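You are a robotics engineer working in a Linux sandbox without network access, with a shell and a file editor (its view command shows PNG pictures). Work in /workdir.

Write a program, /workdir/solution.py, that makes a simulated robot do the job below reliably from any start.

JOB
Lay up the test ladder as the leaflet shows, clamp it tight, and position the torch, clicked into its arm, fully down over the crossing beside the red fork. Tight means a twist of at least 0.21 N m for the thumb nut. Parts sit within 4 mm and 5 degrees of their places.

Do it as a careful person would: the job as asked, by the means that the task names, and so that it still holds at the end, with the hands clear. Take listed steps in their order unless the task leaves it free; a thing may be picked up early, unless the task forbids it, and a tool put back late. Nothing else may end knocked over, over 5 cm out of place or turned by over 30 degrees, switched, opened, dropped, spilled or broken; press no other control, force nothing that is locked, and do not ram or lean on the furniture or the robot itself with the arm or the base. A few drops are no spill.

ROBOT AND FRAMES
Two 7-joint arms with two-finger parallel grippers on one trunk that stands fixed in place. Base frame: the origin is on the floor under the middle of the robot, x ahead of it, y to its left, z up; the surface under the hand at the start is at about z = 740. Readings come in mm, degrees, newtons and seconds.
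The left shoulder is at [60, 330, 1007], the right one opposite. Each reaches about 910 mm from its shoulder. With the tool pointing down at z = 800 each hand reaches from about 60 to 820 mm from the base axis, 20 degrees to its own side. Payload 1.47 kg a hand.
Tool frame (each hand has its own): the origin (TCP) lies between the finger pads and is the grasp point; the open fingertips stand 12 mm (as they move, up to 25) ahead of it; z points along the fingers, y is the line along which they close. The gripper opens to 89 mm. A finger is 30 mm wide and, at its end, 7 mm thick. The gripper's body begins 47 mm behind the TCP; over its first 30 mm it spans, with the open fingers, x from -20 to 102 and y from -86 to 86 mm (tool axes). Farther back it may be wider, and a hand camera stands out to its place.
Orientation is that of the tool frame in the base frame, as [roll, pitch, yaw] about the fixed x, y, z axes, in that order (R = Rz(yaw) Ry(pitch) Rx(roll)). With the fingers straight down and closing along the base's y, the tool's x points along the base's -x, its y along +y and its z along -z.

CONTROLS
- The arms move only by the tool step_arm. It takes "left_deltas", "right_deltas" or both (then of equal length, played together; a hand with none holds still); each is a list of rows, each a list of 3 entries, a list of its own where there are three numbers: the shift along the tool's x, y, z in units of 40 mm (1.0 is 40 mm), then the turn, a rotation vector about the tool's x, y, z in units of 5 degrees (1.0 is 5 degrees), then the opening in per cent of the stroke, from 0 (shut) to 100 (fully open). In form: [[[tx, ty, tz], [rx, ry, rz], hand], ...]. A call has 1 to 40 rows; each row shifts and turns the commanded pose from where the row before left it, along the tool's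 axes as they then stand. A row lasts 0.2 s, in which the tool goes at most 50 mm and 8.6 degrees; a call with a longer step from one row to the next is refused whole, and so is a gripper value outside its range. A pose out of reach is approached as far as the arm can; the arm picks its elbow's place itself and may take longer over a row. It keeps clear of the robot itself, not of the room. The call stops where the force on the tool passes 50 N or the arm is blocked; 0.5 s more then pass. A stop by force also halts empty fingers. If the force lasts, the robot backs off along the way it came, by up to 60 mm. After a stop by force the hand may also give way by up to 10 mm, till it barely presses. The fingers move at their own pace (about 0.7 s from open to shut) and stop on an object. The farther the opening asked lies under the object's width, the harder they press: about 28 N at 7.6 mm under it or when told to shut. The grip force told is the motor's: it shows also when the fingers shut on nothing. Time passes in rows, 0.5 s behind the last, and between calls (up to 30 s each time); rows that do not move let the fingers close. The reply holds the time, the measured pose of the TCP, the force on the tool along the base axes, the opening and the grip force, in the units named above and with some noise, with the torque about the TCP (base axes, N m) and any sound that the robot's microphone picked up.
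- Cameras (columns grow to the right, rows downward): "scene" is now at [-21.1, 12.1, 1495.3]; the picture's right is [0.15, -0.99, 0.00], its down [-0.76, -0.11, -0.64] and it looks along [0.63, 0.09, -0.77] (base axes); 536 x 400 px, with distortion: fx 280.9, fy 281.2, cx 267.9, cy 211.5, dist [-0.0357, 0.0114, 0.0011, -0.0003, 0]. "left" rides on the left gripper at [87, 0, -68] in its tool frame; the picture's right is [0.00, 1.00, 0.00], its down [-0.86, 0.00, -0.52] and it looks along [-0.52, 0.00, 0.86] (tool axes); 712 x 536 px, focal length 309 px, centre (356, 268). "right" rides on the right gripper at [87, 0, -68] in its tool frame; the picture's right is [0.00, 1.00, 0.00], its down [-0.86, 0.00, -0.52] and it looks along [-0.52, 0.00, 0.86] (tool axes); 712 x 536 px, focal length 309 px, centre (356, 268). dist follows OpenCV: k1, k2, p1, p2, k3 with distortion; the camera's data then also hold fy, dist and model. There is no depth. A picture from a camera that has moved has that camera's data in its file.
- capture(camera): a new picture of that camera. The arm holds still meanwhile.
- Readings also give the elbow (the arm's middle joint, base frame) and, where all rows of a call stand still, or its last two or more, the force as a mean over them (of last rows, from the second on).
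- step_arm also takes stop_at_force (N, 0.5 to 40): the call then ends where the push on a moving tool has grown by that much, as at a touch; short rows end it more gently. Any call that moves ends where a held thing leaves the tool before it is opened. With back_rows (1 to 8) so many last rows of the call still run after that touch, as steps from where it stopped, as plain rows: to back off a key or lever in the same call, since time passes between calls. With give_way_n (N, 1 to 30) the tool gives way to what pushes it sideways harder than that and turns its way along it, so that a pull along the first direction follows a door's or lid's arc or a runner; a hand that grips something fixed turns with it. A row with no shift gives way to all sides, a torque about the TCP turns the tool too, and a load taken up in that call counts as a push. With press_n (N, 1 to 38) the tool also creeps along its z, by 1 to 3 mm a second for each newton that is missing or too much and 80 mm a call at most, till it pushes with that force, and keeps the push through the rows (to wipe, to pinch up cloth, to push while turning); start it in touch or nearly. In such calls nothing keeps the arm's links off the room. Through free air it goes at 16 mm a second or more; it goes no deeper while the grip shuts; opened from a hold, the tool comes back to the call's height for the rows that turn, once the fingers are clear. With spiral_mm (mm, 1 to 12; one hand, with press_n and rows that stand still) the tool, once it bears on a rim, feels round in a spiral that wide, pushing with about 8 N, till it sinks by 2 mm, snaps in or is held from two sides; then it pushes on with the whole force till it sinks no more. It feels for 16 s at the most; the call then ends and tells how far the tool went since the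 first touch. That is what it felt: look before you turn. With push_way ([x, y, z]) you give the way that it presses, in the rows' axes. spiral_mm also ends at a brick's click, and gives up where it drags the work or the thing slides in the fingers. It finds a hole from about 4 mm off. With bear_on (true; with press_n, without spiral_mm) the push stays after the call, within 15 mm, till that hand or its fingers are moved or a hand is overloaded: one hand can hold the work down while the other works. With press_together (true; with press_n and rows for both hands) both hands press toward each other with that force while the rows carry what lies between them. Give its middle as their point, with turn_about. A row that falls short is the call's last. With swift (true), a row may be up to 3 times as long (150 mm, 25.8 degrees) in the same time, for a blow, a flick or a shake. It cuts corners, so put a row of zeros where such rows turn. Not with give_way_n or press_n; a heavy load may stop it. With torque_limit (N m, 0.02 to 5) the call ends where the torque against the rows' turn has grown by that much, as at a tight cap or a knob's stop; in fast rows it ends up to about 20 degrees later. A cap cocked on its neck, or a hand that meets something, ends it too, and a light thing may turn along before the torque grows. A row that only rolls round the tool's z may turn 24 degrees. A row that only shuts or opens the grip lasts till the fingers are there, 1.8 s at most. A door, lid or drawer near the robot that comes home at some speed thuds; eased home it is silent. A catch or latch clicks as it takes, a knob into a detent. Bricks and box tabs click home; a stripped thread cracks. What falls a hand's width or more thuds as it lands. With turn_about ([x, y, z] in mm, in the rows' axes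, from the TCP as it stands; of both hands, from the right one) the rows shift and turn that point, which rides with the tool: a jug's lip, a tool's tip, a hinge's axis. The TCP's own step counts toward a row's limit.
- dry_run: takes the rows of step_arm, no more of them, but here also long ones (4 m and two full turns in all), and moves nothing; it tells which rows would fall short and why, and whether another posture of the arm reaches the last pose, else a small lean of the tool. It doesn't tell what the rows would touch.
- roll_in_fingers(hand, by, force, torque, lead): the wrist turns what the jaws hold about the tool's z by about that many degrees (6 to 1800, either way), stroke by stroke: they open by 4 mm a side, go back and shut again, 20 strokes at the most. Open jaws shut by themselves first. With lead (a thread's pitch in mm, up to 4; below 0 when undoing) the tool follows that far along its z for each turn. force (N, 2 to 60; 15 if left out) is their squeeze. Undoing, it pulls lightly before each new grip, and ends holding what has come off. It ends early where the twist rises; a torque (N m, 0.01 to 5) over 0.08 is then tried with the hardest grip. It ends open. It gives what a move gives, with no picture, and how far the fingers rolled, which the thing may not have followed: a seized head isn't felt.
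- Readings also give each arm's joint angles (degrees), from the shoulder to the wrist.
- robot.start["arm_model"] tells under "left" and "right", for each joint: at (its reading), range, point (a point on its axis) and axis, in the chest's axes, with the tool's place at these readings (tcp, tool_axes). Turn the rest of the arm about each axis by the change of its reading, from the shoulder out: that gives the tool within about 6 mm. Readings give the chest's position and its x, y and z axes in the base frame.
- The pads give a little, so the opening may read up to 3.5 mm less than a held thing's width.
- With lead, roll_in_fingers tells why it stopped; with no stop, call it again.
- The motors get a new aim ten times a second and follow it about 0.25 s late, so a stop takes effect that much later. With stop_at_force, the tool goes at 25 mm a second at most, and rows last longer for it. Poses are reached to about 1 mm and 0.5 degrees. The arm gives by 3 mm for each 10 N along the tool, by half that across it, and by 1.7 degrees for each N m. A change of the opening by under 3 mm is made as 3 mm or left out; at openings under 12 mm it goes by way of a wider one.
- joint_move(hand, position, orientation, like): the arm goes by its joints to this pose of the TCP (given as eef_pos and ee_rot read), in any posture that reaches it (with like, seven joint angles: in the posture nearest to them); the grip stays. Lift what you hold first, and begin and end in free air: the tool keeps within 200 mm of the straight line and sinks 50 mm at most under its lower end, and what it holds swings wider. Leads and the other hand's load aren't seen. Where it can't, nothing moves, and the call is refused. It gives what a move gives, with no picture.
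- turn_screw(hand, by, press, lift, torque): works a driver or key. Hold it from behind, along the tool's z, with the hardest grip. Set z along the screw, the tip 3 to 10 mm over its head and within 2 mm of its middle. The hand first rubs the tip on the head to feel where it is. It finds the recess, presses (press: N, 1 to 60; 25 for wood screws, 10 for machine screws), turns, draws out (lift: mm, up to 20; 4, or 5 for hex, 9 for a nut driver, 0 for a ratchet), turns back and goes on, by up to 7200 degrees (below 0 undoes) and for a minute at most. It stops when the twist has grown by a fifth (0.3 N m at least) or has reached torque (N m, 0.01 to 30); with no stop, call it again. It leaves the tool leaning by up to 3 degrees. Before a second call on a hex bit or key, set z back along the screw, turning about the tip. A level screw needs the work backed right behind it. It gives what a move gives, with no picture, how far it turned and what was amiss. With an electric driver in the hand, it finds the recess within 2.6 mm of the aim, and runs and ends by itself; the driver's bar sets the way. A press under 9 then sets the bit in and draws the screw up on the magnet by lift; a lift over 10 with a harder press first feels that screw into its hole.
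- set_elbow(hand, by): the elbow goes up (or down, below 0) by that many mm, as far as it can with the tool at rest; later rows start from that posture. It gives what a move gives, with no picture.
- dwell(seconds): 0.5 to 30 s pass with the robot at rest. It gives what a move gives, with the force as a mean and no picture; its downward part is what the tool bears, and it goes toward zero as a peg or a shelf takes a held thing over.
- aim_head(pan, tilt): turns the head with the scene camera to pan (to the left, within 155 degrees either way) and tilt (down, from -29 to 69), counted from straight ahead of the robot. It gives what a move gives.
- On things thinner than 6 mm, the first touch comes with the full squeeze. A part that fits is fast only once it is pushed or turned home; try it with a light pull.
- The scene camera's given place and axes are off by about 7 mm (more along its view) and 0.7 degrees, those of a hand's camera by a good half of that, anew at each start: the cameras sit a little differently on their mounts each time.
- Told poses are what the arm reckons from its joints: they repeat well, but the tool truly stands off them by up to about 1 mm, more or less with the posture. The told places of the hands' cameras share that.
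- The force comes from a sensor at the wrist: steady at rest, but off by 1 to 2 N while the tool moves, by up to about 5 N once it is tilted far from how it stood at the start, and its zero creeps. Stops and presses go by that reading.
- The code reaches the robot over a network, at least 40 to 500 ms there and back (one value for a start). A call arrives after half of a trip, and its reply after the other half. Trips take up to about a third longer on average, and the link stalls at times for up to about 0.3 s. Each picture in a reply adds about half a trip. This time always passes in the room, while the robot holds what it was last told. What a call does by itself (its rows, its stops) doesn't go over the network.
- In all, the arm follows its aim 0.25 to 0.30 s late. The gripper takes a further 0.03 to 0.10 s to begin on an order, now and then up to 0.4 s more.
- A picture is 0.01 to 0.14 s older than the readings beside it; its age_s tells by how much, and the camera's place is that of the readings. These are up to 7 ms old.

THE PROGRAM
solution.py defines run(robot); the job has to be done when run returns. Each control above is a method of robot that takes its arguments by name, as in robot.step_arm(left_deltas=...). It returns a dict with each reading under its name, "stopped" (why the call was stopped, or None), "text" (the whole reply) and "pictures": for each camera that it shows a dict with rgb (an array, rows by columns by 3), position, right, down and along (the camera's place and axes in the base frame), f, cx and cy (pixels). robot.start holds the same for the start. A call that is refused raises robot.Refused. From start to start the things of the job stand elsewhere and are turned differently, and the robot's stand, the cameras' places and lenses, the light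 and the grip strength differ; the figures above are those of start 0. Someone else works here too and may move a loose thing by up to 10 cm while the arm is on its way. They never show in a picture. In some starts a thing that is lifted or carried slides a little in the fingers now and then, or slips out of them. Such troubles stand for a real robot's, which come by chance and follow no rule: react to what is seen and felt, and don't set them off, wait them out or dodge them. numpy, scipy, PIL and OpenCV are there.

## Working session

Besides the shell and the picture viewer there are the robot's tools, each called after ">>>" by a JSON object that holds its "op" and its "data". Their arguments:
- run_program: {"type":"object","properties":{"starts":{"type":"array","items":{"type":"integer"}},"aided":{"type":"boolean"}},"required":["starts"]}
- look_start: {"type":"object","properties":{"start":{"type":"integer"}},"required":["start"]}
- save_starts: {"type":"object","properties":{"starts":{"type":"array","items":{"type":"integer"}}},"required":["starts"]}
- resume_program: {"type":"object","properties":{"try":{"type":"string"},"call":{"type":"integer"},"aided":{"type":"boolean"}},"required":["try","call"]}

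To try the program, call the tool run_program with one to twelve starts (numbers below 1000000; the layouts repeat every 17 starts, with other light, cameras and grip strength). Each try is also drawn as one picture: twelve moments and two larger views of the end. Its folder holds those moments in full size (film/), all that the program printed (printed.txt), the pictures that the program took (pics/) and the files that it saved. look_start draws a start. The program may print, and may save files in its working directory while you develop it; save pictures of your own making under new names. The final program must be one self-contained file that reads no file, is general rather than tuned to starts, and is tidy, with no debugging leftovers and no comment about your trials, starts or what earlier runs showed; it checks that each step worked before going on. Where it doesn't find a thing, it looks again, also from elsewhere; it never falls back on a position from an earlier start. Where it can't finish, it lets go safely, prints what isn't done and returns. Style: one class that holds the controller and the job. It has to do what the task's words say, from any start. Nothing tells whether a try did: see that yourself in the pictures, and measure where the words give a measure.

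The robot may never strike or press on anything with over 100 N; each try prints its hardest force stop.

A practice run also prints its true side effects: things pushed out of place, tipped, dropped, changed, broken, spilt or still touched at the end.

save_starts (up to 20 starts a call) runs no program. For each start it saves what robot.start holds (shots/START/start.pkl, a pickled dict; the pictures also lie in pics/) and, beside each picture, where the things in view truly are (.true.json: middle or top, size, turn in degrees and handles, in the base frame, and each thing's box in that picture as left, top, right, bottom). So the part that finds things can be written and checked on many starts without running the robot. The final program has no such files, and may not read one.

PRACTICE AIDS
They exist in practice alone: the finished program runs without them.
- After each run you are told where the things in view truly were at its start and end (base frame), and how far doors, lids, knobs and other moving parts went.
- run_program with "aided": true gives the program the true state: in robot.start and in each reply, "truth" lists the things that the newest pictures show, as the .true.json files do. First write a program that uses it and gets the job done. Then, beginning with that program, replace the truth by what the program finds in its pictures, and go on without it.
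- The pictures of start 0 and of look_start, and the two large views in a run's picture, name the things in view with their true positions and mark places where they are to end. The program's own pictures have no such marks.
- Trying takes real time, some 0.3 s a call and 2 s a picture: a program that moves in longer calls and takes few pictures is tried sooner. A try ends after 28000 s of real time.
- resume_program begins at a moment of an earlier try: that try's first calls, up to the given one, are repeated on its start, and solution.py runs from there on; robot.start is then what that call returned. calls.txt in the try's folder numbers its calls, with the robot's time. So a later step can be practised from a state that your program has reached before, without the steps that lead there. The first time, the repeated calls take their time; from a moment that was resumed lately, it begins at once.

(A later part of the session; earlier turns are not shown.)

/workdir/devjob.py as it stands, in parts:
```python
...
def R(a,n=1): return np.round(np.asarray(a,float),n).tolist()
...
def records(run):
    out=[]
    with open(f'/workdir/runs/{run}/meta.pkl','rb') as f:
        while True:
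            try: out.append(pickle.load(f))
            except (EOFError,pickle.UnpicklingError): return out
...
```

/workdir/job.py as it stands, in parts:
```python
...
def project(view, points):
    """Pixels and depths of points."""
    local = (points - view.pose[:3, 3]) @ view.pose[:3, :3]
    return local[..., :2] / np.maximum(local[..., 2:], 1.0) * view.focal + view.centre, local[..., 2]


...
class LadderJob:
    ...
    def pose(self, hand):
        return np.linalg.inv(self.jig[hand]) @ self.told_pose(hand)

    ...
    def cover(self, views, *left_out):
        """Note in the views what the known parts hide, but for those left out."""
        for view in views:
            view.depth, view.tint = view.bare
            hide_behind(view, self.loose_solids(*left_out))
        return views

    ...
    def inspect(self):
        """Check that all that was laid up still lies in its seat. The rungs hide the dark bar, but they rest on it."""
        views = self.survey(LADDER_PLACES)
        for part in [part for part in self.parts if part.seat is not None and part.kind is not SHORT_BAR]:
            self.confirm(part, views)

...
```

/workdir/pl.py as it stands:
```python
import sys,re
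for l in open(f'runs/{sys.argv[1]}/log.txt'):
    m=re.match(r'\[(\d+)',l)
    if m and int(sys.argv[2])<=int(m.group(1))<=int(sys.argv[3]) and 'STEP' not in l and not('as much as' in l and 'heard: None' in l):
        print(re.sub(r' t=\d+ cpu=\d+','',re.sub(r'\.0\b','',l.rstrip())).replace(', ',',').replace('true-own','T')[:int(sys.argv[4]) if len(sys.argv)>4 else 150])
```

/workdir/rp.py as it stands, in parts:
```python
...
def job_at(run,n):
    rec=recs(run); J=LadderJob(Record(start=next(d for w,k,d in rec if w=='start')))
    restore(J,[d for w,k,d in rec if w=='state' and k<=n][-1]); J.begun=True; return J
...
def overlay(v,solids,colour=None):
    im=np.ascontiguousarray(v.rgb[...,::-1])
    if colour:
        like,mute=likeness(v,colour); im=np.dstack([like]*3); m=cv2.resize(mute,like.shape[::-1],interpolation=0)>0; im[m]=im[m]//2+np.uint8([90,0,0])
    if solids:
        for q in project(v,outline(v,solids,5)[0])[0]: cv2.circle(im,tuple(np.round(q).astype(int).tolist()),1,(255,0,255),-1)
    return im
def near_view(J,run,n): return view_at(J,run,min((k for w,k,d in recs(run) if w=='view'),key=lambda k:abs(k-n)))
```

```bash
cd /workdir; python3 pl.py 032_start24 100 335 170 | grep -v "confirm rung"; python3 - <<'E'
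from rp import *
import inspect,rp
print(inspect.getsource(rp))
E
```

```text
[101] took nut[-69,-50,769]z[0,0,1] ASIDE->[-172,-80,748] r C8 [t0 g42 c0] [t0 g39 c1 d0] gap 29.1
[104] in hand T [-0.2,-0.4,-1.1] tilt 0 yaw -130 gap 29.1 x [-1,0.09,-0]
[111] confirm nut[-173,-80,749]z[-0,0,1] sc 0.80 moved 0.8 [108,111] T [-0.1,0.4,-1.3] tilt 0 yaw -130
[111] PLAN nut[-49,-123,769]z[-0,-0,1] ASIDE->[-172,-140,748] r C61 [t8 g42 c3] [t8 g39 c5 d0]
[117] confirm nut[-49,-123,769]z[0,0,1] sc 0.87 moved 0.2 [114,117] T [-0.2,0.9,-1.3] tilt 0 yaw 46
[122] took nut[-49,-123,769]z[0,0,1] ASIDE->[-172,-140,748] r C6 [t8 g42 c2] [t8 g39 c3 d0] gap 27.9
[125] in hand T [1,0.2,-1.1] tilt 1 yaw -58 gap 27.9 x [0.96,0.26,-0.14]
[132] confirm nut[-172,-140,749]z[0,0,1] sc 0.80 moved 0.1 [129,132] T [0.1,0.1,-1.3] tilt 0 yaw -58
[132] PLAN pin[-169,-7,763]z[0,0,1]->[-0,115,767] r C7 [t12 g26 c3] [t12 g24 c3 d0]
[138] confirm pin[-169,-6,765]z[0.01,-0.01,1] sc 0.88 moved 1.9 [135,138] T [0,0.3,-2.6] tilt 0 yaw -82
[143] took pin[-169,-6,765]z[0.01,-0.01,1]->[-0,115,767] r C7 [t11 g26 c2] [t12 g24 c3 d0] gap 13.9
[146] in hand T [0.3,0,-2.8] tilt 1 yaw -72 gap 13.9 x [0.95,0.23,0.21]
[148] felt short 2.8 at [-4,115,794] F [-0.1,-1.7,4.9]
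[154] confirm pin[-0,115,767]z[0,-0,1]S sc 0.94 moved 0.4 [151,154] T [0.8,0.8,-0.8] tilt 0 yaw -72
[154] PLAN pin[151,-288,763]z[-0,-0,1]->[-58,101,767] r C47 [t48 g26 c16] [t48 g24 c15 d0]
[160] confirm pin[151,-288,763]z[-0,-0,1] sc 0.90 moved 0.2 [157,160] T [-0.4,1.1,-0.8] tilt 0 yaw 175
[160] route right [151,-296,801] [-66,103,817] 1.7s 6
[165] took pin[151,-288,763]z[-0,-0,1]->[-58,101,767] r C43 [t48 g26 c14] [t48 g24 c14 d0] gap 13.9
[165] route right [151,-296,801] [-66,103,816] 2.3s 6
[169] in hand T [0.5,0,-1] tilt 0 yaw 70 gap 13.9 x [-0.64,0.19,-0.74]
[177] confirm pin[-58,102,767]z[-0,-0,1]S sc 0.74 moved 1.4 [173,177] T [0.6,-0.5,-0.5] tilt 0 yaw 70
[177] PLAN pin[109,178,758]z[0.76,0.06,0.65]->[-58,-101,767] l C51 [t13 g26 c5] [t36 g24 c25 d4]
[184] confirm pin[110,178,759]z[0.72,0.08,0.69] sc 0.80 moved 1.7 [181,184] T [0.7,0.5,-0.4] tilt 49 yaw -122
[189] took pin[110,178,759]z[0.72,0.08,0.69]->[-58,-101,767] l C36 [t18 g26 c4] [t28 g24 c17 d4] gap 13.6
[192] in hand T [-0.5,-0.7,0.3] tilt 2 yaw 122 gap 13.6 x [-0.21,-0.86,0.47]
[199] confirm pin[-58,-101,767]z[-0,0,1]S sc 0.84 moved 0.5 [196,199] T [0,0.2,-0.1] tilt 0 yaw 122
[199] lose pin[214,-110,747]z[0,-0,1]
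[205] detect 2 views: missing {'pin': 1}
[211] detect 4 views: missing {'pin': 1}
[223] detect 4 views: pin[-166,-147,759]z[-0.8,-0.2,-0.57]0.63 missing {}
[223] IMPROVISE pin[-166,-147,759]z[-0.8,-0.2,-0.57] True
[223] IMPROVISE pin[-166,-147,759]z[-0.8,-0.2,-0.57] True
[223] IMPROVISE pin[-166,-147,759]z[-0.8,-0.2,-0.57] True
[223] IMPROVISE pin[-166,-147,759]z[-0.8,-0.2,-0.57] True
[230] ring True [-0.1,2.1] 0 [-45,-298.2]
[230] DRAG from [-0.1,2.1] [85,50] 1
[238] steered [6.3,-114.4,910.1] -> [9,-111.3,910.2] goal [8.8,-110.9] aim [11.5,-106.8,909.5] [-2.4,-4.3,-0.1]
[240] dragged [85,49.5]
[246] ring True [85,46.3] 6.8 [9.2,-114.5]
[246] IMPROVISE pin[-166,-147,759]z[-0.8,-0.2,-0.57] True
[246] PLAN pin[-166,-147,759]z[-0.8,-0.2,-0.57] ASIDE->[-140,-240,747] l C171 [t64 g26 c32] [t23 g24 c12 d0]
[250] SETBACK the left hand has no clear way < travel travel hover approach carry_out
[256] ring True [85,45.9] 0.8 [9.2,-115]
[256] DRAG from [85,45.9] [1,4] 1
[262] steered [-50.5,-295.8,908.6] -> [-48.1,-296.2,908.8] goal [-47.6,-296.1] aim [-45.4,-296.4,908.7] [-4,2.8,1.9]
[264] dragged [1,4.5]
[272] ring True [0.7,7.5] 0 [-50.9,-296.7]
[272] lose pin[-166,-147,759]z[-0.8,-0.2,-0.57]
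[278] confirm nut[-173,-80,749]z[-0,0,1] sc 0.80 moved 0.5 [278,275] T [0.4,0.4,-1.3] tilt 0 yaw -130
[278] confirm nut[-173,-141,752]z[0.2,0.13,0.97] sc 0.73 moved 8.1 [278,275] T [1.2,1.2,-4.8] tilt 0 yaw -58
[278] detect 2 views: pin[-173,-149,747]z[0,-0,1]0.80 missing {}
[278] PLAN nut[-173,-141,752]z[0.2,0.13,0.97] ASIDE->[-172,-20,748] r C76 [t14 g42 c5] [t0 g39 c0 d0]
[286] confirm nut[-171,-140,749]z[0.12,-0.08,0.99] sc 0.78 moved 7.6 [282,286] T [-0.8,0.3,-2] tilt 0 yaw -58
[292] took nut[-171,-140,749]z[0.12,-0.08,0.99] ASIDE->[-172,-20,748] r C19 [t13 g35 c9] [t8 g39 c2 d0] gap 27.9
[296] in hand T [-0.2,-0.6,-1.1] tilt 5 yaw -77 gap 27.9 x [0.86,0.5,-0.14]
[303] confirm nut[-172,-21,749]z[0,0,1] sc 0.78 moved 0.7 [300,303] T [1,0.7,-1.3] tilt 0 yaw -77
[303] PLAN pin[-173,-149,747]z[0,-0,1]->[-0,-115,767] r C10 [t12 g26 c3] [t12 g24 c6 d0]
[309] lose pin[-173,-149,747]z[0,-0,1]
[309] NOT CONFIRMED pin[-173,-149,747]z[0,-0,1] sc 0.10 moved 16 [306,309] T [115.6,49.1,3.2] tilt 0 yaw 122
[315] confirm nut[-171,-21,749]z[0,-0,1] sc 0.87 moved 0.6 [315,312] T [0.4,0.9,-1.3] tilt 0 yaw -77
[315] detect 2 views: missing {'pin': 1}
[321] confirm nut[-174,-80,749]z[-0,0,1] sc 0.82 moved 0.3 [312,321,318] T [0.7,0.5,-1.3] tilt 0 yaw -130
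[321] confirm nut[-172,-20,749]z[0,0,1] sc 0.81 moved 0.9 [312,321,318] T [1.2,0.5,-1.3] tilt 0 yaw -77
[321] detect 4 views: missing {'pin': 1}
[334] confirm strap[-4,282,757]z[1,-0,0] sc 1.00 moved 0.8 [325,328] T [-0.4,-1,0.5] tilt 0 yaw 0
[334] confirm nut[-171,-21,749]z[0,0,1] sc 0.96 moved 1.1 [334,331] T [-0.2,0.7,-0.5] tilt 0 yaw -77
[334] detect 4 views: missing {'pin': 1}
"""Replay of recorded runs."""
from devjob import *
import json, glob
from PIL import Image
np.set_printoptions(suppress=True,linewidth=200,precision=2)
_cache={}
def recs(run):
    if run not in _cache: _cache[run]=records(run)
    return _cache[run]
def job_at(run,n):
    rec=recs(run); J=LadderJob(Record(start=next(d for w,k,d in rec if w=='start')))
    restore(J,[d for w,k,d in rec if w=='state' and k<=n][-1]); J.begun=True; return J
def view_at(J,run,n):
    d=next(d for w,k,d in recs(run) if w=='view' and k==n)
    if run+'p' not in _cache: _cache[run+'p']=[(f,json.load(open(f))) for f in sorted(glob.glob(f'/workdir/runs/{run}/pics/*.json'),key=lambda f:int(os.path.basename(f).split('_')[0])) if '/000_' not in f]
    order=[k for w,k,e in recs(run) if w=='view'].index(n); cam=apply(d['tool'],CAMERA)
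    i=min(range(len(_cache[run+'p'])),key=lambda i:abs(i-order)+1000*(np.linalg.norm(_cache[run+'p'][i][1]['position']-cam)>12))
    f,pic=_cache[run+'p'][i]; pic=dict(pic); assert np.linalg.norm(pic['position']-cam)<12
    pic['rgb']=np.array(Image.open(f[:-4]+'png').convert('RGB'))
    v=make_view(pic); v.hand,v.gap,v.tool,v.truth,v.n,v.load=d['hand'],d['gap'],d['tool'],d['truth'],n,d['load']
    return J.prepare(v)
def truths(J,v):
    L=v.truth['things'] if isinstance(v.truth,dict) else (v.truth or [])
    return [dict(t,c=apply(np.linalg.inv(J.jig[v.hand]),np.array(t['centre'],float)),kind=TN.get(t['name'])) for t in L if 'centre' in t]
def overlay(v,solids,colour=None):
    im=np.ascontiguousarray(v.rgb[...,::-1])
    if colour:
        like,mute=likeness(v,colour); im=np.dstack([like]*3); m=cv2.resize(mute,like.shape[::-1],interpolation=0)>0; im[m]=im[m]//2+np.uint8([90,0,0])
    if solids:
        for q in project(v,outline(v,solids,5)[0])[0]: cv2.circle(im,tuple(np.round(q).astype(int).tolist()),1,(255,0,255),-1)
    return im
def near_view(J,run,n): return view_at(J,run,min((k for w,k,d in recs(run) if w=='view'),key=lambda k:abs(k-n)))
```

```bash
cd /workdir; cat src/f_find.py src/d_look.py
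```

```text
    # ------------------------------------------------------------ finding the parts

    def find_leaflet(self, views):
        guess, self.leaflet = self.leaflet, []
        near = best_views([self.prepare(view) for view in views], np.array([240, 230, 750]), 2)
        near += best_views(views, np.array([240, -70, 750]), 2)
        pose, score = max((fit(near, LEAFLET, shift(x, y, BENCH), (25, 25, 12, 6, 3), (80, 80, 0.5, 0.1, 0.1, 15))
                           for x, y in product((225, 255, 285), (50, 90, 130))), key=lambda found: found[1])
        self.leaflet = placed(pose, LEAFLET.solids) if score > 0.25 else guess
        for view in views:
            self.prepare(view)

    def cover(self, views, *left_out):
        """Note in the views what the known parts hide, but for those left out."""
        for view in views:
            view.depth, view.tint = view.bare
            hide_behind(view, self.loose_solids(*left_out))
        return views

    def measure(self, views, guesses, *left_out):
        """The part that fits the views best, starting from guesses of its kind and pose."""
        kind, pose = guesses[0]
        sights = apply(pose, spine(kind, kind.half * np.array([0.6, -0.6] if kind.half > 50 else [0])))
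        chosen = zip_longest(*(best_views(views, point, 5 - len(sights)) for point in sights))
        views = list({id(view): view for view in chain(*chosen) if view}.values())
        if not views:
            return Record(kind=kind, pose=pose, seat=None, score=0.0)
        ground, others = bundle(self.fixtures), bundle(self.fixtures + self.stand + self.loose_solids(*left_out))

        def tried(kind, pose, reaches, count=None, **wishes):
            pose, score = fit(views[:count], kind, pose, reaches, **wishes)
            sunk = -clearance(apply(pose, kind.body), ground, 2)
            afloat = clearance(apply(pose, kind.points), others, 15)
            score -= 0.25 * wrong_side_up(views[:count], pose) if kind is NUT else 0
            return Record(kind=kind, pose=pose, seat=None, score=score - 0.05 * max(0, sunk - 1.5) - 0.02 * max(0, afloat - 1.5))

        def refined(kind, pose):
            if kind.half < 50 or kind is TORCH:
                return tried(kind, pose, (4, 2.5, 1.5, 1.5))
            pose, filled = slide(views, kind, fit(views, kind, pose, (5, 3))[0])
            part = tried(kind, pose, (4, 3, 2, 1.5))
            part.score *= ramp(filled, 0.3, 0.8)
            return part

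        rough = sorted((tried(kind, pose, (10, 7, 4), 4) for kind, pose in guesses), key=lambda part: -part.score)
        best = max((refined(part.kind, part.pose) for part in rough[:4]), key=lambda part: part.score)
        tidy = [(best.kind, *found) for found in tidy_poses(best.kind, best.pose)]
        if seat_near(kind, pose, TOLERANCE)[0] is not None:
            tidy += [(kind, *found) for found in tidy_poses(kind, pose)]
        for kind, pose, spread in tidy:
            part = tried(kind, pose, (4, 2.5, 1.5, 1.5), spread=spread)
            part.score += 0.1
            best = max(best, part, key=lambda part: part.score)
        best.score *= 1.0 if len(views) > 1 else 0.8
        best.seat = seat_near(best.kind, best.pose, TOLERANCE)[0]
        return best

    def missing(self, kind):
        return sum(count for other, count in STOCK if other is kind) - sum(part.kind is kind for part in self.parts)

    def candidates(self, views, colour, lift):
        """Fits of the missing parts wherever the views show this colour this high over the ground."""
        kinds = [kind for kind, _ in STOCK if kind.colour == colour and self.missing(kind)]
        if not kinds:
            return []
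        ground, wanted = ground_plan(lift), sum(map(self.missing, kinds))
        plan = colour_plan(views, colour, ground)
        if colour == "brass":
            guesses = [[(kind, shift(*ground[cell] - 8 * Z) @ pose) for kind in (PIN, NUT) for pose in kind.likely]
                       for cell in blob_peaks(plan, 2 * wanted + 2)]
        else:
            guesses = [[(kinds[0], shift(*ground[cell]) @ turn(Z, heading) @ pose) for pose in kinds[0].likely]
                       for cell, heading in footprint_peaks(plan, kinds[0], 2 * wanted + 2)]
        if colour == "red":
            guesses += [[(TORCH, pose)] for pose in (IN_HOLDER, ring_pose(*self.setting, self.sunk))]
        guesses += [[(kind, seat)] for kind in kinds for seat in self.free_seats(kind) if self.begun and lift < 10]
        parts = sorted((self.measure(views, group) for group in guesses), key=lambda part: -part.score)
        if parts and parts[0].kind.half > 50 and 0.25 < parts[0].score < 0.65:
            propped = [(parts[0].kind, raised(rise, parts[0].pose) @ turn(Z, roll) @ turn(X, pitch))
                       for rise, roll, pitch in product((0, 12), both_ways(40), both_ways(8))]
            parts.append(self.measure(views, propped))
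        return parts

    def detect(self, views):
        """Add to the known parts those missing ones that these views show, the surest first."""
        self.cover(views)
        for lift, needed in ((8, 0.65), (17, 0.6), (30, 0.6), (8, 0.5)):
            for colour in ("red", "blue", "rust", "dark", "silver", "brass"):
                for part in sorted(self.candidates(views, colour, lift), key=lambda part: -part.score):
                    if part.score > needed and self.missing(part.kind) and all(overlap(part, other) < 0.4 for other in self.parts):
                        self.parts.append(part)
                        for view in views:
                            hide_behind(view, placed(part.pose, part.kind.solids))

    def measure_ring(self, views):
        """Note how the stand is set, by where the views show its ring; False if they don't."""
        believed, self.stand = ring_pose(*self.setting, self.sunk), self.stand[:-1]
        views = self.cover([self.prepare(view) for view in best_views(views, believed[:3, 3] + 5 * Z)])
        for offsets in ([(0, 0, 0)], product((-40, -20, 0, 20, 40), (-40, -20, 0, 20, 40), (0, -25))):
            fits = [fit(views, RING, shift(*offset) @ believed, (10, 6, 3, 2, 1.5), (15, 15, 8, 0.1, 0.1, 0.1))
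                    for offset in offsets if len(views) > 1]
            pose, score = max(fits, key=lambda found: found[1], default=(believed, 0))
            if score > 0.5:
                break
        pose = pose if score > 0.5 else believed
        self.note_stand(stand_setting(pose[:3, 3]), RING_UP - pose[2, 3])
        for view in views:
            self.prepare(view)
        return score > 0.5

    # ------------------------------------------------------------ looking

    def look(self, hand):
        view = make_view(self.robot.capture(camera=hand)["pictures"][hand])
        view.hand, view.gap, view.tool = hand, self.gap(hand), self.told_pose(hand)
        return self.prepare(view)

    def prepare(self, view):
        """Give a view its calibrated pose, what the fixtures would look like in it, and its colour balance."""
        to_jig = np.linalg.inv(self.jig[view.hand])
        view.pose = to_jig @ view.told @ self.mounts[view.hand]
        hand = placed(to_jig @ view.tool, finger_solids(view.gap) + linkage_solids(view.gap) + HAND_BODY[:1])
        depth, tint = render(view, self.fixtures + self.stand + self.leaflet + hand)
        view.depth, view.tint = view.bare = cv2.erode(depth, np.ones((3, 3))), tint
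        view.maps = {}
        balance = colour_balance(view)
        view.balance = self.balances[view.hand] = self.balances[view.hand] if balance is None else balance
        return view

    def viewpoints(self, hand, target, distance, direction=-Z, insist=1.0, apart_from=(), showing=(), roll=None):
        """Tool poses from which the hand's camera sees the target, the handiest first.

        The camera should look along `direction`, from another side than the places in `apart_from`, and have the
        points in `showing` in its picture, clear of the fingers.
        """
        here = self.aim(hand)
        turns = np.array([here[:3, :3], *LOOKING_TURNS])[:, None]
        rays = np.array([unit(np.array([-np.tan(back), np.tan(side), 1]))
                         for back, side in product(np.radians([4, 18, 32]), np.radians([0, -22, 22]))])
        sights = np.einsum("tsij,sj->tsi", turns, rays)
        poses = np.tile(np.eye(4), (*sights.shape[:2], 1, 1))
        poses[..., :3, :3], poses[..., :3, 3] = turns, target - distance * sights - turns @ CAMERA
        poses, sights = poses.reshape(-1, 4, 4), sights.reshape(-1, 3)
        arm = self.posture(hand, poses)
        costs = (insist * angle_between(sights, direction) + 0.25 * angle_between(poses[:, :3, 2], -Z) + 30 * arm.strain
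                 + 0.04 * np.linalg.norm(poses[:, :3, 3] - here[:3, 3], axis=1)
                 + np.tile(np.abs(rays[:, 1]), len(turns)) * 12)
        if roll is None:
            costs += 0.1 * abs(arm.roll - self.wrist_angle(hand)) + 0.15 * angle_between(poses[:, :3, 2], here[:3, 2])
        else:
            costs += 0.6 * abs(arm.roll - roll)
        for camera in apart_from:
            costs += 3 * np.maximum(0, 30 - angle_between(sights, target - camera))
        for point in showing:
            seen = (np.einsum("pi,pij->pj", point - poses[:, :3, 3], poses[:, :3, :3]) - CAMERA) @ CAMERA_AXES.T
            right, down = np.abs(seen[:, 0]) / np.abs(seen[:, 2]), seen[:, 1] / np.abs(seen[:, 2])
            costs += 35 * ((right > 1.02) | (down < -0.75) | (down > 0.03 + 0.6 * np.maximum(0, right - 0.35)))
        world, points = self.world(), self.hand_points(max(self.gap(hand), self.gaps[hand]))
        walls = bundle(self.fixtures + self.stand + self.leaflet)
        for k in np.argsort(costs):
            if arm.strain[k] < 0.9 and poses[k, 2, 3] > 840 and self.clear(hand, poses[k:k + 1], points, world, 14) \
                    and clearance(target - np.outer(np.arange(25, distance, 6), sights[k]), walls, 5) > 2:
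                yield poses[k]

    def look_at(self, hand, target, distance, **wishes):
        """Take a picture of the target; None if this hand cannot."""
        self.park(other_hand(hand))
        for pose in islice(self.viewpoints(hand, np.asarray(target, float), distance, **wishes), 6):
            stops = self.way_to(hand, pose)
            if stops:
                self.move(hand, *stops)
                self.raise_elbow(hand)
                return self.look(hand)
        return None

    def nearest_hands(self, point):
        return sorted(self.hands, key=lambda hand: np.linalg.norm(point - self.shoulder(hand)))

    # ------------------------------------------------------------ the jig and the cameras

    def calibrate(self, hand, views, reaches):
        """Fit the jig's pose and the camera's mount to the plate, the rail and the holes; tells how well they fit."""
        landmarks = [([PLATE_SOLID], "plate", 9, 0.5), ([RAIL_SOLID], "rail", 9, 0.5)]
        landmarks += [(placed(hole, [rod(5.5, (-0.1, 0))]), "hole", 3, 1.0) for hole in HOLES]
        jig = self.jig[hand]
        centre = shift(0, 0, PLATE)
        spread = np.array([30, 30, 2, 0.15, 0.15, 5, 4, 4, 4, 0.4, 0.4, 0.4])

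        def settle(values):
            self.jig[hand] = jig @ centre @ shift(*values[:3]) @ turn(values[3:6]) @ np.linalg.inv(centre)
            self.mounts[hand] = shift(*values[6:9]) @ turn(values[9:])
            for view in views:
                view.pose = np.linalg.inv(self.jig[hand]) @ view.told @ self.mounts[hand]

        def misfits(values):
            settle(values)
            return np.concatenate([weight * edges.strength * dot(project(view, edges.points)[0] - edges.pixels, edges.normals)
                                   for view, edges, weight in found] + [2 * values / spread])

        values = np.concatenate([np.zeros(6), self.mounts[hand][:3, 3], turn_vector(self.mounts[hand])])
        for reach in reaches:
            found = [(view, find_edges(view, solids, colour, reach, spacing), weight)
                     for view in map(self.prepare, views) for solids, colour, spacing, weight in landmarks]
            values = least_squares(misfits, values, loss="soft_l1", f_scale=reach / 6, x_scale=spread, max_nfev=12).x
            settle(values)
        for view in views:
            self.prepare(view)
        return support([edges for _, edges, _ in found])

    def find_jig(self):
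        pictures = self.robot.start["pictures"]
        for attempt in range(len(SEARCH_PLACES) + 1):
            views = {name: make_view(picture) for name, picture in pictures.items()}
            for score, pose in sorted((match_jig(view) for view in views.values()), key=lambda match: -match[0]):
                for hand in sorted(HANDS, key=lambda hand: np.linalg.norm(views[hand].told[:2, 3] - pose[:2, 3])):
                    view = views[hand]
                    view.hand, view.gap, view.tool = hand, self.gap(hand), self.told_pose(hand)
                    self.jig[hand], self.mounts[hand] = pose, np.eye(4)
                    if score > 0.35 and self.calibrate(hand, [view], (14, 9, 5, 3)) > 0.55:
                        self.jig[other_hand(hand)], self.mounts[other_hand(hand)] = self.jig[hand], np.eye(4)
                        return
            if attempt < len(SEARCH_PLACES):
                pictures = self.look_around(*SEARCH_PLACES[attempt])
        raise RuntimeError("the jig was not found")

    def look_around(self, left, right, pan):
        """Pictures of all cameras, with the hands held high at these places across the robot."""
        for hand, across in zip(HANDS, (left, right)):
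            self.jig[hand] = np.eye(4)
            self.move(hand, shift(380, across, 1100) @ turn(Z, 60 if hand == "left" else -60) @ turn(Y, 180))
        self.call("aim_head", pan=pan, tilt=52)
        return {name: self.robot.capture(camera=name)["pictures"][name] for name in ("scene", *HANDS)}

    def calibrate_hands(self):
        """Let each hand that reaches the jig look at it from all round; returns the pictures."""
        centre, views = np.array([-29.0, 0.0, PLATE]), []
        self.hands = [hand for hand in self.nearest_hands(centre)
                      if np.linalg.norm((centre - self.shoulder(hand))[:2]) < 800]
        for hand in self.hands[::-1]:
            side, own = np.sign(self.wrist_angle(hand)), []
            for roll, lean in ((130, 20), (65, 0), (0, 20), (-65, 0), (-130, 20)):
                direction = turn(Z, 1.4 * roll)[:3, :3] @ turn(Y, lean)[:3, :3] @ -Z
                view = self.look_at(hand, centre, 235, direction=direction, insist=0.3, roll=side * roll,
                                    apart_from=[view.pose[:3, 3] for view in own[-1:]])
                own += [view] if view else []
            if len(own) < 3 or self.calibrate(hand, own, (14, 8, 4, 3)) < 0.6:
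                self.hands.remove(hand)
            else:
                views += own
        if not self.hands:
            raise RuntimeError("no hand could measure the jig")
        return views
```

```bash
cd /workdir; cat > t24.py <<'E'
from rp import *
import sys
run=sys.argv[1]; J=job_at(run,int(sys.argv[2])); tgt=np.array(eval(sys.argv[3]),float); colour=sys.argv[4]
ims=[]
for n in map(int,sys.argv[5:]):
    v=near_view(J,run,n); J.cover([v]); q=project(v,tgt[None])[0][0]
    a=overlay(v,None); b=overlay(v,None,colour)
    for im in (a,b): cv2.circle(im,tuple(np.round(q).astype(int).tolist()),40,(255,0,255),1)
    ims.append(cv2.resize(np.vstack([a,b]),None,fx=.6,fy=.6,interpolation=cv2.INTER_AREA)); print(v.n,R(v.pose[:3,3],0),q)
cv2.imwrite('o.png',np.hstack(ims))
E
python3 t24.py 032_start24 199 "(219,-123,763)" brass 202 205 208 211; grep -n "detect" runs/032_start24/log.txt | head -1 | cut -c1-900
```

```text
202 [208.0, -127.0, 973.0] [336.82  96.96]
205 [93.0, -155.0, 934.0] [327.28 207.09]
208 [93.0, -155.0, 934.0] [327.49 207.42]
211 [124.0, -46.0, 948.0] [181.11  88.23]
6:[90 t=122 cpu=24] detect 26 views: torch[141.0, -150.0, 838.0]z[-0.0, 0.0, 1.0]0.78 strap[-5.0, 282.0, 757.0]z[1.0, 0.0, 0.0]0.98 long bar[-15.0, 387.0, 759.0]z[-1.0, -0.09, -0.0]0.91 short bar[-5.0, 339.0, 759.0]z[1.0, -0.0, 0.0]0.93 rung[31.0, -427.0, 756.0]z[0.09, -1.0, 0.0]1.02 rung[117.0, -406.0, 744.0]z[0.17, 0.99, -0.0]1.02 rung[-9.0, -418.0, 756.0]z[0.07, -1.0, 0.0]1.01 rung[-120.0, -420.0, 756.0]z[0.07, 1.0, -0.0]1.01 rung[-46.0, -394.0, 756.0]z[-0.01, -1.0, 0.0]1.00 rung[-79.0, -394.0, 756.0]z[0.09, 1.0, -0.0]0.98 rung[-166.0, -390.0, 756.0]z[0.13, 0.99, 0.0]0.91 pin[151.0, -288.0, 763.0]z[-0.0, -0.0, 1.0]0.97 pin[-169.0, -7.0, 763.0]z[0.0, 0.0, 1.0]0.95 pin[214.0, -110.0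, 747.0]z[0.0, -0.0, 1.0]0.85 nut[-49.0, -123.0, 769.0]z[-0.0, -0.0, 1.0]0.84 pin[109.0, 178.0, 758.0]z[0.76, 0.06, 0.65]0.82 nut[-70.0, -51.0, 769.0]z[0.0, -0.0, 1.0]0.80 missing {}
```

View /workdir/o.png

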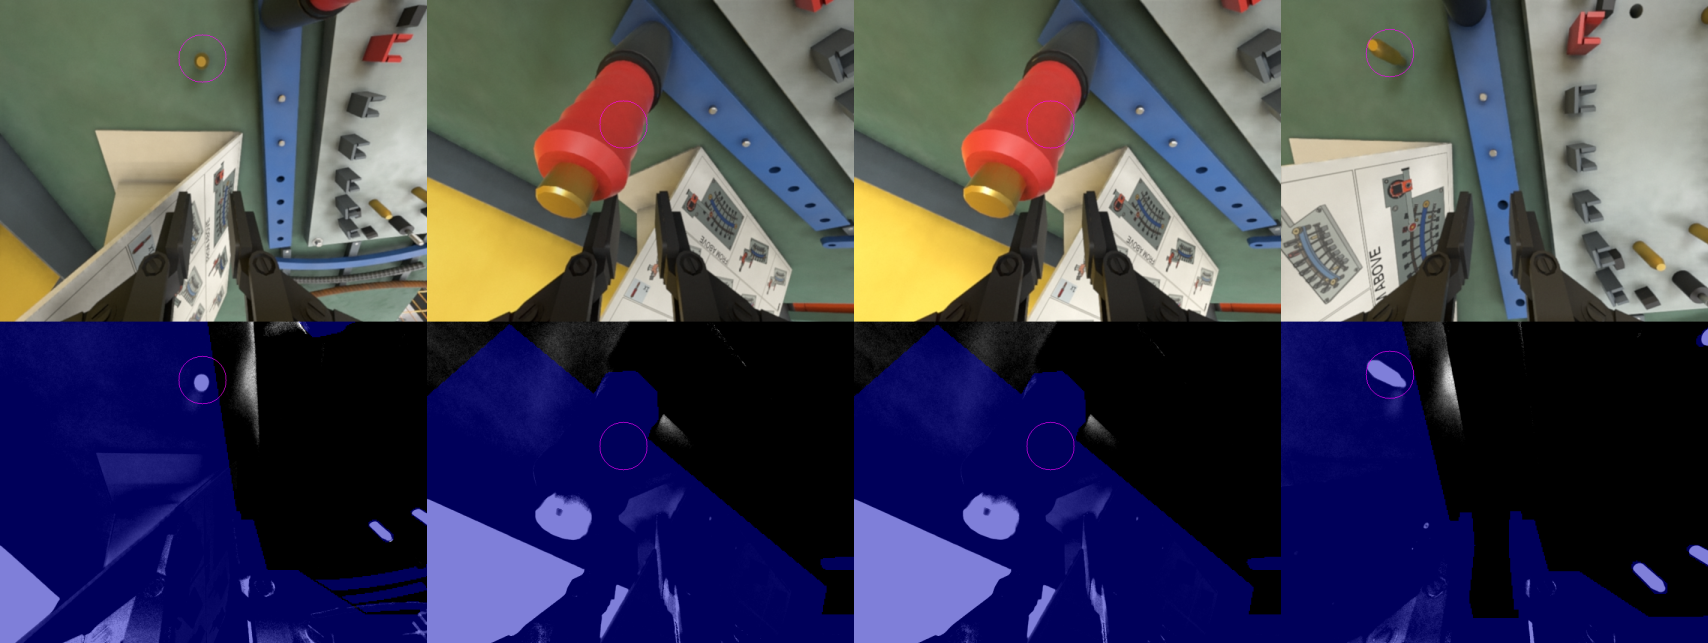

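```bash
cd /workdir; cat > t25.py <<'E'
from rp import *
import sys
for run in sys.argv[1:]:
  for d in sorted(glob.glob(f'runs/{run}*')):
    r=d[5:]; rec=records(r); st=[(k,d) for w,k,d in rec if w=='state']
    L=st[1][1]['leaflet'][0].corners
    print(r,R(L.min(0),0),R(L.max(0),0),R(L[0],0),R(L[2],0))
E
python3 t25.py 032 028; cat src/b1_view.py src/b2_colour.py
```

```text
032_start17 [220.0, -180.0, 711.0] [457.0, 289.0, 1006.0] [220.0, -165.0, 742.0] [274.0, -169.0, 711.0]
032_start19 [236.0, -179.0, 710.0] [474.0, 290.0, 1005.0] [269.0, -179.0, 741.0] [322.0, -175.0, 710.0]
032_start20 [200.0, -164.0, 710.0] [443.0, 307.0, 1006.0] [200.0, -148.0, 742.0] [253.0, -152.0, 711.0]
032_start21 [223.0, -211.0, 710.0] [482.0, 266.0, 1005.0] [223.0, -187.0, 741.0] [277.0, -193.0, 710.0]
032_start22 [243.0, -210.0, 711.0] [488.0, 262.0, 1007.0] [243.0, -192.0, 742.0] [296.0, -197.0, 711.0]
032_start24 [200.0, -270.0, 701.0] [409.0, 390.0, 1004.0] [200.0, -270.0, 731.0] [252.0, -270.0, 701.0]
032_start26 [248.0, -173.0, 711.0] [462.0, 287.0, 1006.0] [255.0, -173.0, 742.0] [309.0, -172.0, 711.0]
032_start27 [277.0, -142.0, 710.0] [494.0, 319.0, 1005.0] [288.0, -142.0, 741.0] [342.0, -140.0, 710.0]
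032_start29 [239.0, -178.0, 711.0] [498.0, 299.0, 1006.0] [294.0, -178.0, 742.0] [347.0, -172.0, 711.0]
032_start33 [263.0, -160.0, 711.0] [492.0, 306.0, 1006.0] [287.0, -160.0, 742.0] [340.0, -158.0, 711.0]
028_start1 [217.0, -147.0, 710.0] [431.0, 312.0, 1006.0] [217.0, -144.0, 742.0] [271.0, -145.0, 711.0]
028_start11 [227.0, -138.0, 710.0] [488.0, 340.0, 1005.0] [227.0, -112.0, 741.0] [280.0, -119.0, 710.0]
028_start13 [216.0, -114.0, 711.0] [473.0, 363.0, 1006.0] [268.0, -114.0, 742.0] [321.0, -107.0, 711.0]
028_start14 [219.0, -124.0, 711.0] [476.0, 353.0, 1006.0] [271.0, -124.0, 742.0] [324.0, -118.0, 711.0]
028_start15 [221.0, -169.0, 711.0] [492.0, 312.0, 1006.0] [288.0, -169.0, 742.0] [341.0, -161.0, 711.0]
028_start16 [264.0, -161.0, 711.0] [495.0, 305.0, 1006.0] [289.0, -161.0, 742.0] [343.0, -159.0, 711.0]
028_start3 [199.0, -167.0, 710.0] [441.0, 304.0, 1006.0] [199.0, -150.0, 741.0] [253.0, -154.0, 710.0]
028_start6 [203.0, -184.0, 711.0] [450.0, 289.0, 1006.0] [203.0, -165.0, 742.0] [257.0, -170.0, 711.0]
028_start8 [237.0, -122.0, 711.0] [491.0, 354.0, 1006.0] [286.0, -122.0, 742.0] [339.0, -116.0, 711.0]


# ---------------------------------------------------------------- pictures

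def make_view(picture):
    told = np.eye(4)
    told[:3] = np.column_stack([picture[key] for key in ("right", "down", "along", "position")])
    rgb = np.asarray(picture["rgb"])
    lens = np.array([[picture["f"], 0, picture["cx"]], [0, picture.get("fy", picture["f"]), picture["cy"]], [0, 0, 1]])
    if picture.get("dist") is not None:
        rgb = cv2.undistort(rgb, lens, np.asarray(picture["dist"], float))
    return Record(rgb=rgb, told=told, pose=told, focal=np.diag(lens)[:2], centre=lens[:2, 2] - 0.5, maps={})


def project(view, points):
    """Pixels and depths of points."""
    local = (points - view.pose[:3, 3]) @ view.pose[:3, :3]
    return local[..., :2] / np.maximum(local[..., 2:], 1.0) * view.focal + view.centre, local[..., 2]


def rays_through(view, pixels):
    """Rays of depth one."""
    flat = (pixels - view.centre) / view.focal
    return np.concatenate([flat, np.ones_like(flat[..., :1])], -1) @ view.pose[:3, :3].T


def at_height(view, pixels, height):
    rays = rays_through(view, pixels)
    return view.pose[:3, 3] + rays * ((height - view.pose[2, 3]) / np.minimum(rays[..., 2], -1e-3))[..., None]


def sample(image, pixels, outside=0, blend=True):
    """The image's values at a two-dimensional array of pixels."""
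    return cv2.remap(image, np.clip(pixels, -9e3, 9e3).astype(np.float32), None,
                     cv2.INTER_LINEAR if blend else cv2.INTER_NEAREST, borderValue=[outside] * 4)


def render(view, solids):
    """Depth and tint of the solids in this view, at half its size."""
    height, width = view.rgb.shape[0] // 2, view.rgb.shape[1] // 2
    rays = rays_through(view, np.dstack(np.meshgrid(np.arange(width), np.arange(height))) * 2 + 0.5)
    depth, tint = np.full((height, width), 5e3, np.float32), np.full((height, width), OTHER, np.uint8)
    for solid in solids:
        pixels, depths = project(view, solid.corners)
        left, top = np.clip(pixels.min(0) / 2 - 1, 0, (width, height)).astype(int)
        right, bottom = np.clip(pixels.max(0) / 2 + 2, 0, (width, height)).astype(int)
        if depths.min() < 1 < depths.max():
            left, top, right, bottom = 0, 0, width, height
        window = np.s_[top:bottom, left:right]
        if depths.max() > 1 and depth[window].size:
            hits = hit_depths(view.pose[:3, 3], rays[window].reshape(-1, 3), solid).reshape(depth[window].shape)
            tint[window][hits < depth[window]] = solid.tint
            depth[window] = np.minimum(depth[window], hits)
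    return depth, tint


def hide_behind(view, solids):
    """Note in a view what these solids hide."""
    depth, tint = render(view, solids)
    view.tint = np.where(depth < view.depth + 5, tint, view.tint)
    view.depth = np.minimum(view.depth, cv2.erode(depth, np.ones((3, 3))))


def shades(rgb):
    """Brightness, redness and blueness on a logarithmic scale; the last two are measured against green."""
    red, green, blue = cv2.split(np.log(rgb.astype(np.float32) + 6))
    return green, red - green, blue - green


def outline(view, solids, spacing):
    """Points on the silhouette of convex solids, and the silhouette's outward normals there."""
    points, normals, hulls = [np.zeros((0, 3))], [np.zeros((0, 2))], []
    for solid in solids:
        pixels, depths = project(view, solid.corners)
        if depths.min() < 15:
            continue
        first = cv2.convexHull(pixels.astype(np.float32), returnPoints=False).ravel()
        second = np.roll(first, -1)
        sides = pixels[second] - pixels[first]
        lengths = np.maximum(np.linalg.norm(sides, axis=1), 1e-6)
        outward = sides[:, ::-1] * (1, -1) / lengths[:, None]
        ends = np.cumsum(lengths)
        marks = np.arange(spacing / 2, ends[-1], spacing)
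        side = np.searchsorted(ends, marks)
        back = ((ends[side] - marks) / lengths[side])[:, None]
        points.append(solid.corners[second[side]] * (1 - back) + solid.corners[first[side]] * back)
        normals.append(outward[side])
        hulls.append((outward, dot(outward, pixels[first])))
    points, normals = np.concatenate(points), np.concatenate(normals)
    beyond = project(view, points)[0] + normals
    free = np.ones(len(points), bool)
    for outward, offsets in hulls:
        free &= (beyond @ outward.T - offsets).max(1) > 0.3
    return points[free], normals[free]


def find_edges(view, solids, colour, reach, spacing, slack=2.0):
    """Where the picture shows the unhidden silhouette of the solids, within `reach` pixels of its place."""
    like, mute = likeness(view, colour)
    points, normals = outline(view, solids, spacing)
    pixels, depths = project(view, points)
    if len(points):
        probes = pixels[:, None] + normals[:, None] * np.array([-1.0, 3.0])[:, None]
        open_to_view = sample(view.depth, probes / 2 - 0.25, blend=False).min(1) > depths - 4
        open_to_view &= sample(mute, probes / 2 - 0.25, 1, blend=False)[:, 1] == 0
        points, normals, pixels = points[open_to_view], normals[open_to_view], pixels[open_to_view]
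    if not len(points):
        nothing = np.zeros(0)
        return Record(points=points, normals=normals, pixels=pixels, offsets=nothing, strength=nothing,
                      borne=nothing, due=nothing)
    steps = np.arange(-reach - 4, reach + 5)
    profiles = sample(like, pixels[:, None] + normals[:, None] * steps[:, None]).astype(np.float32) / 255
    kernel = np.array([[0.5, 1, 1, 0, -1, -1, -0.5]], np.float32) / 2.5
    drops = cv2.filter2D(profiles, -1, kernel)[:, 3:-3]
    best = 1 + np.argmax(drops[:, 1:-1] * (1 - 0.35 * (steps[4:-4] / reach) ** 2), 1)
    before, peak, after = (drops[np.arange(len(best)), best + k] for k in (-1, 0, 1))
    offsets = best - reach - 1 + np.clip((after - before) / np.maximum(4 * peak - 2 * before - 2 * after, 1e-3), -1, 1)
    strength = ramp(peak, 0.15, 0.6)
    in_shadow = (colour in ("dark", "black")) * ramp(profiles[:, reach + 1:reach + 8].min(1), 0.3, 0.7)
    return Record(points=points, normals=normals, pixels=pixels + normals * offsets[:, None], offsets=offsets,
                  strength=strength, borne=strength * np.exp(-(offsets / slack) ** 2), due=1 - 0.75 * in_shadow)


def match_jig(view):
    """The jig's rough pose in the base frame by the colours of plate, rail and bench, and how well they match."""
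    cell = 6.0
    xs, ys = np.arange(-100, 1200, cell), np.arange(-1100, 1100, cell)
    pixels = project(view, np.dstack([*np.meshgrid(xs, ys, indexing="ij"), np.full((len(xs), len(ys)), PLATE)]))[0]
    light, red, blue = shades(cv2.blur(view.rgb, (3, 3)))
    layers = np.dstack([0.3 * light, -(red + blue), 0.6 * (blue - red)])
    seen = sample(np.ones_like(light), pixels)[..., None]
    plan = sample(layers - np.median(layers, (0, 1)), pixels) * seen
    grid = np.dstack(np.meshgrid(*[np.arange(-45, 46) * cell] * 2, indexing="ij"))
    best = (-1.0, None)
    for yaw in range(-45, 46, 3):
        x, y = np.moveaxis(grid @ turn(Z, yaw)[:2, :2], 2, 0)
        pattern = np.zeros((*x.shape, 3), np.float32)
        pattern[:] = 0.0, 0.45, 0.05
        pattern[(x > -139) & (x < 91) & (abs(y) < 210)] = 0.12, 0.05, 0.0
        pattern[(x > 118) & (x < 160) & (y > -178) & (y < 202)] = -0.05, 0.15, 0.55
        known = (x > -185) & (x < 200) & (abs(y) < 235)
        pattern = (pattern - pattern[known].mean(0)) * known[..., None]
        scores = cv2.matchTemplate(plan, pattern, cv2.TM_CCORR) / np.sum(pattern ** 2)
        row, column = np.unravel_index(scores.argmax(), scores.shape)
        if scores.max() > best[0]:
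            best = float(scores.max()), shift(xs[row + 45], ys[column + 45], 0) @ turn(Z, yaw)
    return best


def colour_balance(view):
    """By how much this picture's shades differ from those of bench and plate in neutral light; None if unseen."""
    layers = np.dstack(shades(view.rgb[::2, ::2]))
    offsets = np.concatenate([layers[view.tint == tint] - usual for tint, usual in USUAL_SHADES.items()])
    return np.median(offsets, 0) if len(offsets) > 4000 else None


def colour_maps(view):
    """For each colour: how like it each pixel is, and the fixtures that cannot be told from it."""
    light, red, blue = (layer - float(offset) for layer, offset in zip(shades(view.rgb), view.balance))
    on_plate = cv2.resize(view.bare[1], light.shape[::-1], interpolation=cv2.INTER_NEAREST) == GREY
    warmth, square = red + 0.35 * blue, np.ones((3, 3))
    grey = ramp(red, -0.25, -0.15) * ramp(red, 0.14, 0.04) * ramp(blue, -0.65, -0.45) * ramp(blue, 0.15, 0.05)
    relief = cv2.morphologyEx(cv2.GaussianBlur(light, (0, 0), 0.6), cv2.MORPH_GRADIENT, square)
    relief = cv2.erode(cv2.dilate(relief, square), square, iterations=2)
    ribbed = ramp(relief, 0.05, 0.13) * ramp(cv2.dilate(light, square, iterations=2), 4.8, 5.0)
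    brass = ramp(0.2 * ramp(light, 5.2, 5.5) - blue, 0.3, 0.6) * ramp(warmth, 0.05, -0.06)
    shade = cv2.morphologyEx(light, cv2.MORPH_CLOSE, np.ones((29, 29))) - light
    return {"plate": (ramp(red + blue, -0.42, -0.14), (GREY, BLUE, RED, DARK, STEEL, OTHER)),
            "rail": (ramp(blue, -0.1, 0.3), (GREY, BLUE, RED, DARK, STEEL, OTHER)),
            "hole": (ramp(shade, 0.12, 0.55), (GREEN, BLUE, RED, DARK, STEEL, OTHER)),
            "brass": (brass, (OTHER,)),
            "rust": (ramp(red, -0.1, 0.18) * ramp(warmth, -0.12, 0) * ramp(red, 0.6, 0.45), (OTHER,)),
            "dark": (grey * np.where(on_plate, ramp(light, 4.9, 4.45), 1), (DARK, STEEL, OTHER)),
            "silver": (grey * np.where(on_plate, ribbed, 1), (DARK, STEEL, OTHER)),
            "blue": (ramp(blue, -0.03, 0.25), (BLUE, OTHER)),
            "red": (np.maximum(ramp(warmth, 0.15, 0.5), brass), (RED,)),
            "black": (ramp(light, 4.75, 4.35) * ramp(abs(blue + 0.1), 0.45, 0.3) * ramp(red, 0.3, 0.15), (DARK, OTHER))}


def likeness(view, colour):
    """How like this colour each pixel is, and a half-size map of where known things make that meaningless."""
    if not view.maps:
        view.maps = {name: ((255 * like).astype(np.uint8), np.isin(np.arange(256), tints).astype(np.uint8))
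                     for name, (like, tints) in colour_maps(view).items()}
    like, mute = view.maps[colour]
    return like, cv2.LUT(view.tint, mute)


def colour_at(view, colour, points):
    """How like the colour the view shows a two-dimensional array of points, and which of them it tells about."""
    like, mute = likeness(view, colour)
    pixels, depths = project(view, points)
    seen = (sample(view.depth, pixels / 2 - 0.25, blend=False) > depths - 8) & (depths > 30)
    return sample(like, pixels) / 255, seen & (sample(mute, pixels / 2 - 0.25, 1, blend=False) == 0)


def support(edge_sets):
    """The share of the expected outline that the pictures bear out; little is due where dark borders on shadow."""
    return sum(edges.borne.sum() for edges in edge_sets) / (5 + sum(edges.due.sum() for edges in edge_sets))


def slide(views, kind, pose, span=70):
    """Shift a long part along itself to where it covers most of its colour; also tells how well it is covered."""
    half = int(kind.half)
    line = apply(pose, spine(kind, np.arange(-half - span, half + span + 1)))[None]
    likes, seen = np.array([colour_at(view, kind.colour, line) for view in views])[:, :, 0].transpose(1, 0, 2)
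    gains, counts = (np.convolve(values.sum(0), np.ones(2 * half + 1), "valid") for values in ((likes - 0.5) * seen, seen))
    best = int(np.argmax(gains - 0.08 * np.abs(np.arange(-span, span + 1))))
    return pose @ along(kind, best - span), 0.5 + gains[best] / (counts[best] + 5)


def fit(views, kind, pose, reaches, spread=(15, 15, 15, 30, 30, 30)):
    """Move a part till its outline lies on the edges in the views, searching each of `reaches` (mm) in turn.

    `spread` tells how far it may shift along, and turn about, its own axes. Returns its pose and support.
    """
    moved, found = np.zeros(6), []
    for reach in reaches:
        solids, rows, offsets, weights, found = placed(pose, kind.shown), [], [], [], []
        for view in views:
            scale = view.focal[0] / max(project(view, pose[:3, 3])[1], 60.0)
            edges = find_edges(view, solids, kind.colour, int(np.clip(reach * scale, 3, 24)), kind.grain * scale,
                               max(2.0, 1.3 * scale))
            local = (edges.points - view.pose[:3, 3]) @ view.pose[:3, :3]
            rates = np.column_stack([edges.normals, -dot(edges.normals, local[:, :2] / local[:, 2:])]) * view.focal[0] / local[:, 2:]
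            rates = rates @ view.pose[:3, :3].T @ pose[:3, :3]
            rows.append(np.hstack([rates, np.radians(np.cross(apply(np.linalg.inv(pose), edges.points), rates))]))
            offsets.append(edges.offsets)
            weights.append(np.column_stack([edges.strength, np.full(len(rates), max(0.8, reach * scale / 3))]))
            found.append(edges)
        rows, offsets, (strength, slack) = np.concatenate(rows), np.concatenate(offsets), np.concatenate(weights).T
        step, stiffness = np.zeros(6), 4 / np.square(spread)
        for _ in range(3):
            trust = strength / (1 + ((rows @ step - offsets) / slack) ** 2) / slack ** 2
            step = np.linalg.solve(rows.T * trust @ rows + np.diag(stiffness), rows.T * trust @ offsets - stiffness * moved)
        pose, moved = pose @ shift(*step[:3]) @ turn(step[3:]), moved + step
    return pose, support(found)


def wrong_side_up(views, pose):
    """How much the faces that a nut shows speak against this pose: its top is plain, its underside has a collar."""
    angles, radii = np.meshgrid(np.radians(np.arange(0, 360, 20)), np.arange(6.0, 12.1))
    votes = []
    for view in views:
        facing = dot(unit(view.pose[:3, 3] - pose[:3, 3]), pose[:3, 2])
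        face = apply(pose, np.dstack([radii * np.cos(angles), radii * np.sin(angles), 0 * radii + (8.5 if facing > 0 else -5)]))
        like, seen = colour_at(view, "brass", face)
        if abs(facing) > 0.6 and np.mean(seen & (like > 0.5)) > 0.6:
            light = shades(sample(view.rgb, project(view, face)[0]))[0]
            steps = np.abs(light[2:] - light[:-2]).max(0)[(seen & (like > 0.5)).mean(0) > 0.7]
            rough = ramp(np.median(steps), 0.06, 0.14) if len(steps) else 0.5
            votes.append(rough if facing > 0 else 1 - rough)
    return np.mean(votes) if votes else 0.3


def best_views(views, point, count=3):
    """Those views that see the point from near by and from different sides."""
    seeing, chosen = [], []
    for view in views:
        pixel, depth = project(view, point)
        if depth > 40 and sample(view.depth, pixel[None, None] / 2 + NEIGHBOURS, blend=False).mean() > depth - 25:
            seeing.append((depth, view))
    while seeing and len(chosen) < count:
        rays = [point - view.pose[:3, 3] for view in chosen]
        costs = [depth + 4 * max([0] + [35 - angle_between(ray, point - view.pose[:3, 3]) for ray in rays]) for depth, view in seeing]
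        chosen.append(seeing.pop(int(np.argmin(costs)))[1])
    return chosen


def ground_plan(lift):
    """Points of a level grid over the bench, this high over bench, plate and rail."""
    xs, ys = np.meshgrid(np.arange(BENCH_X[0] - 15, 340, CELL), np.arange(-660, 660, CELL), indexing="ij")
    return np.dstack([xs, ys, ground_height(xs, ys) + lift])


def colour_plan(views, colour, ground):
    """How like the colour the views show each point of the ground plan; steep, near views count most."""
    total, weight = np.zeros((2, *ground.shape[:2]), np.float32)
    for view in views:
        like, seen = colour_at(view, colour, ground)
        distances = np.linalg.norm(ground - view.pose[:3, 3], axis=-1)
        share = seen * ((view.pose[2, 3] - ground[..., 2]) / distances) ** 6 * (250 / distances) ** 2
        total += share * like
        weight += share
    return total / (weight + 0.02)


def footprint_peaks(plan, kind, count):
    """Cells and headings at which the part, lying flat, covers most of its colour and stands out from what is beside it."""
    flat = apply(LYING, np.concatenate([skin([solid], 2) for solid in kind.shown]))[:, :2]
    half = int(np.abs(flat).max() / CELL) + 5
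    best, headings = np.zeros_like(plan), np.zeros_like(plan)
    for heading in kind.headings:
        cells = np.round(flat @ turn(Z, heading)[:2, :2].T / CELL).astype(int) + half
        inside = np.zeros((2 * half + 1,) * 2, np.float32)
        inside[cells[:, 0], cells[:, 1]] = 1
        beside = cv2.dilate(inside, np.ones((5, 5))) - cv2.dilate(inside, np.ones((3, 3)))
        scores = cv2.filter2D(plan, -1, inside / inside.sum() - 0.7 * beside / beside.sum(), borderType=cv2.BORDER_CONSTANT)
        headings[scores > best], best = heading, np.maximum(best, scores)
    peaks = np.argwhere((best == cv2.dilate(best, np.ones((5, 5)))) & (best > 0.12))
    return [(tuple(cell), headings[tuple(cell)]) for cell in sorted(peaks, key=lambda cell: -best[tuple(cell)])[:count]]


def blob_peaks(plan, count):
    smooth = cv2.GaussianBlur(plan, (0, 0), 1.5) - 0.8 * cv2.GaussianBlur(plan, (0, 0), 6)
    peaks = np.argwhere((smooth == cv2.dilate(smooth, np.ones((7, 7)))) & (smooth > 0.07))
    return [tuple(cell) for cell in sorted(peaks, key=lambda cell: -smooth[tuple(cell)])[:count]]


def overlap(first, second):
    """The share of the first part that lies where the second is."""
    gaps = cKDTree(apply(second.pose, second.kind.points)).query(apply(first.pose, first.kind.points[::3]), distance_upper_bound=5)[0]
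    return np.mean(gaps < 5)
```

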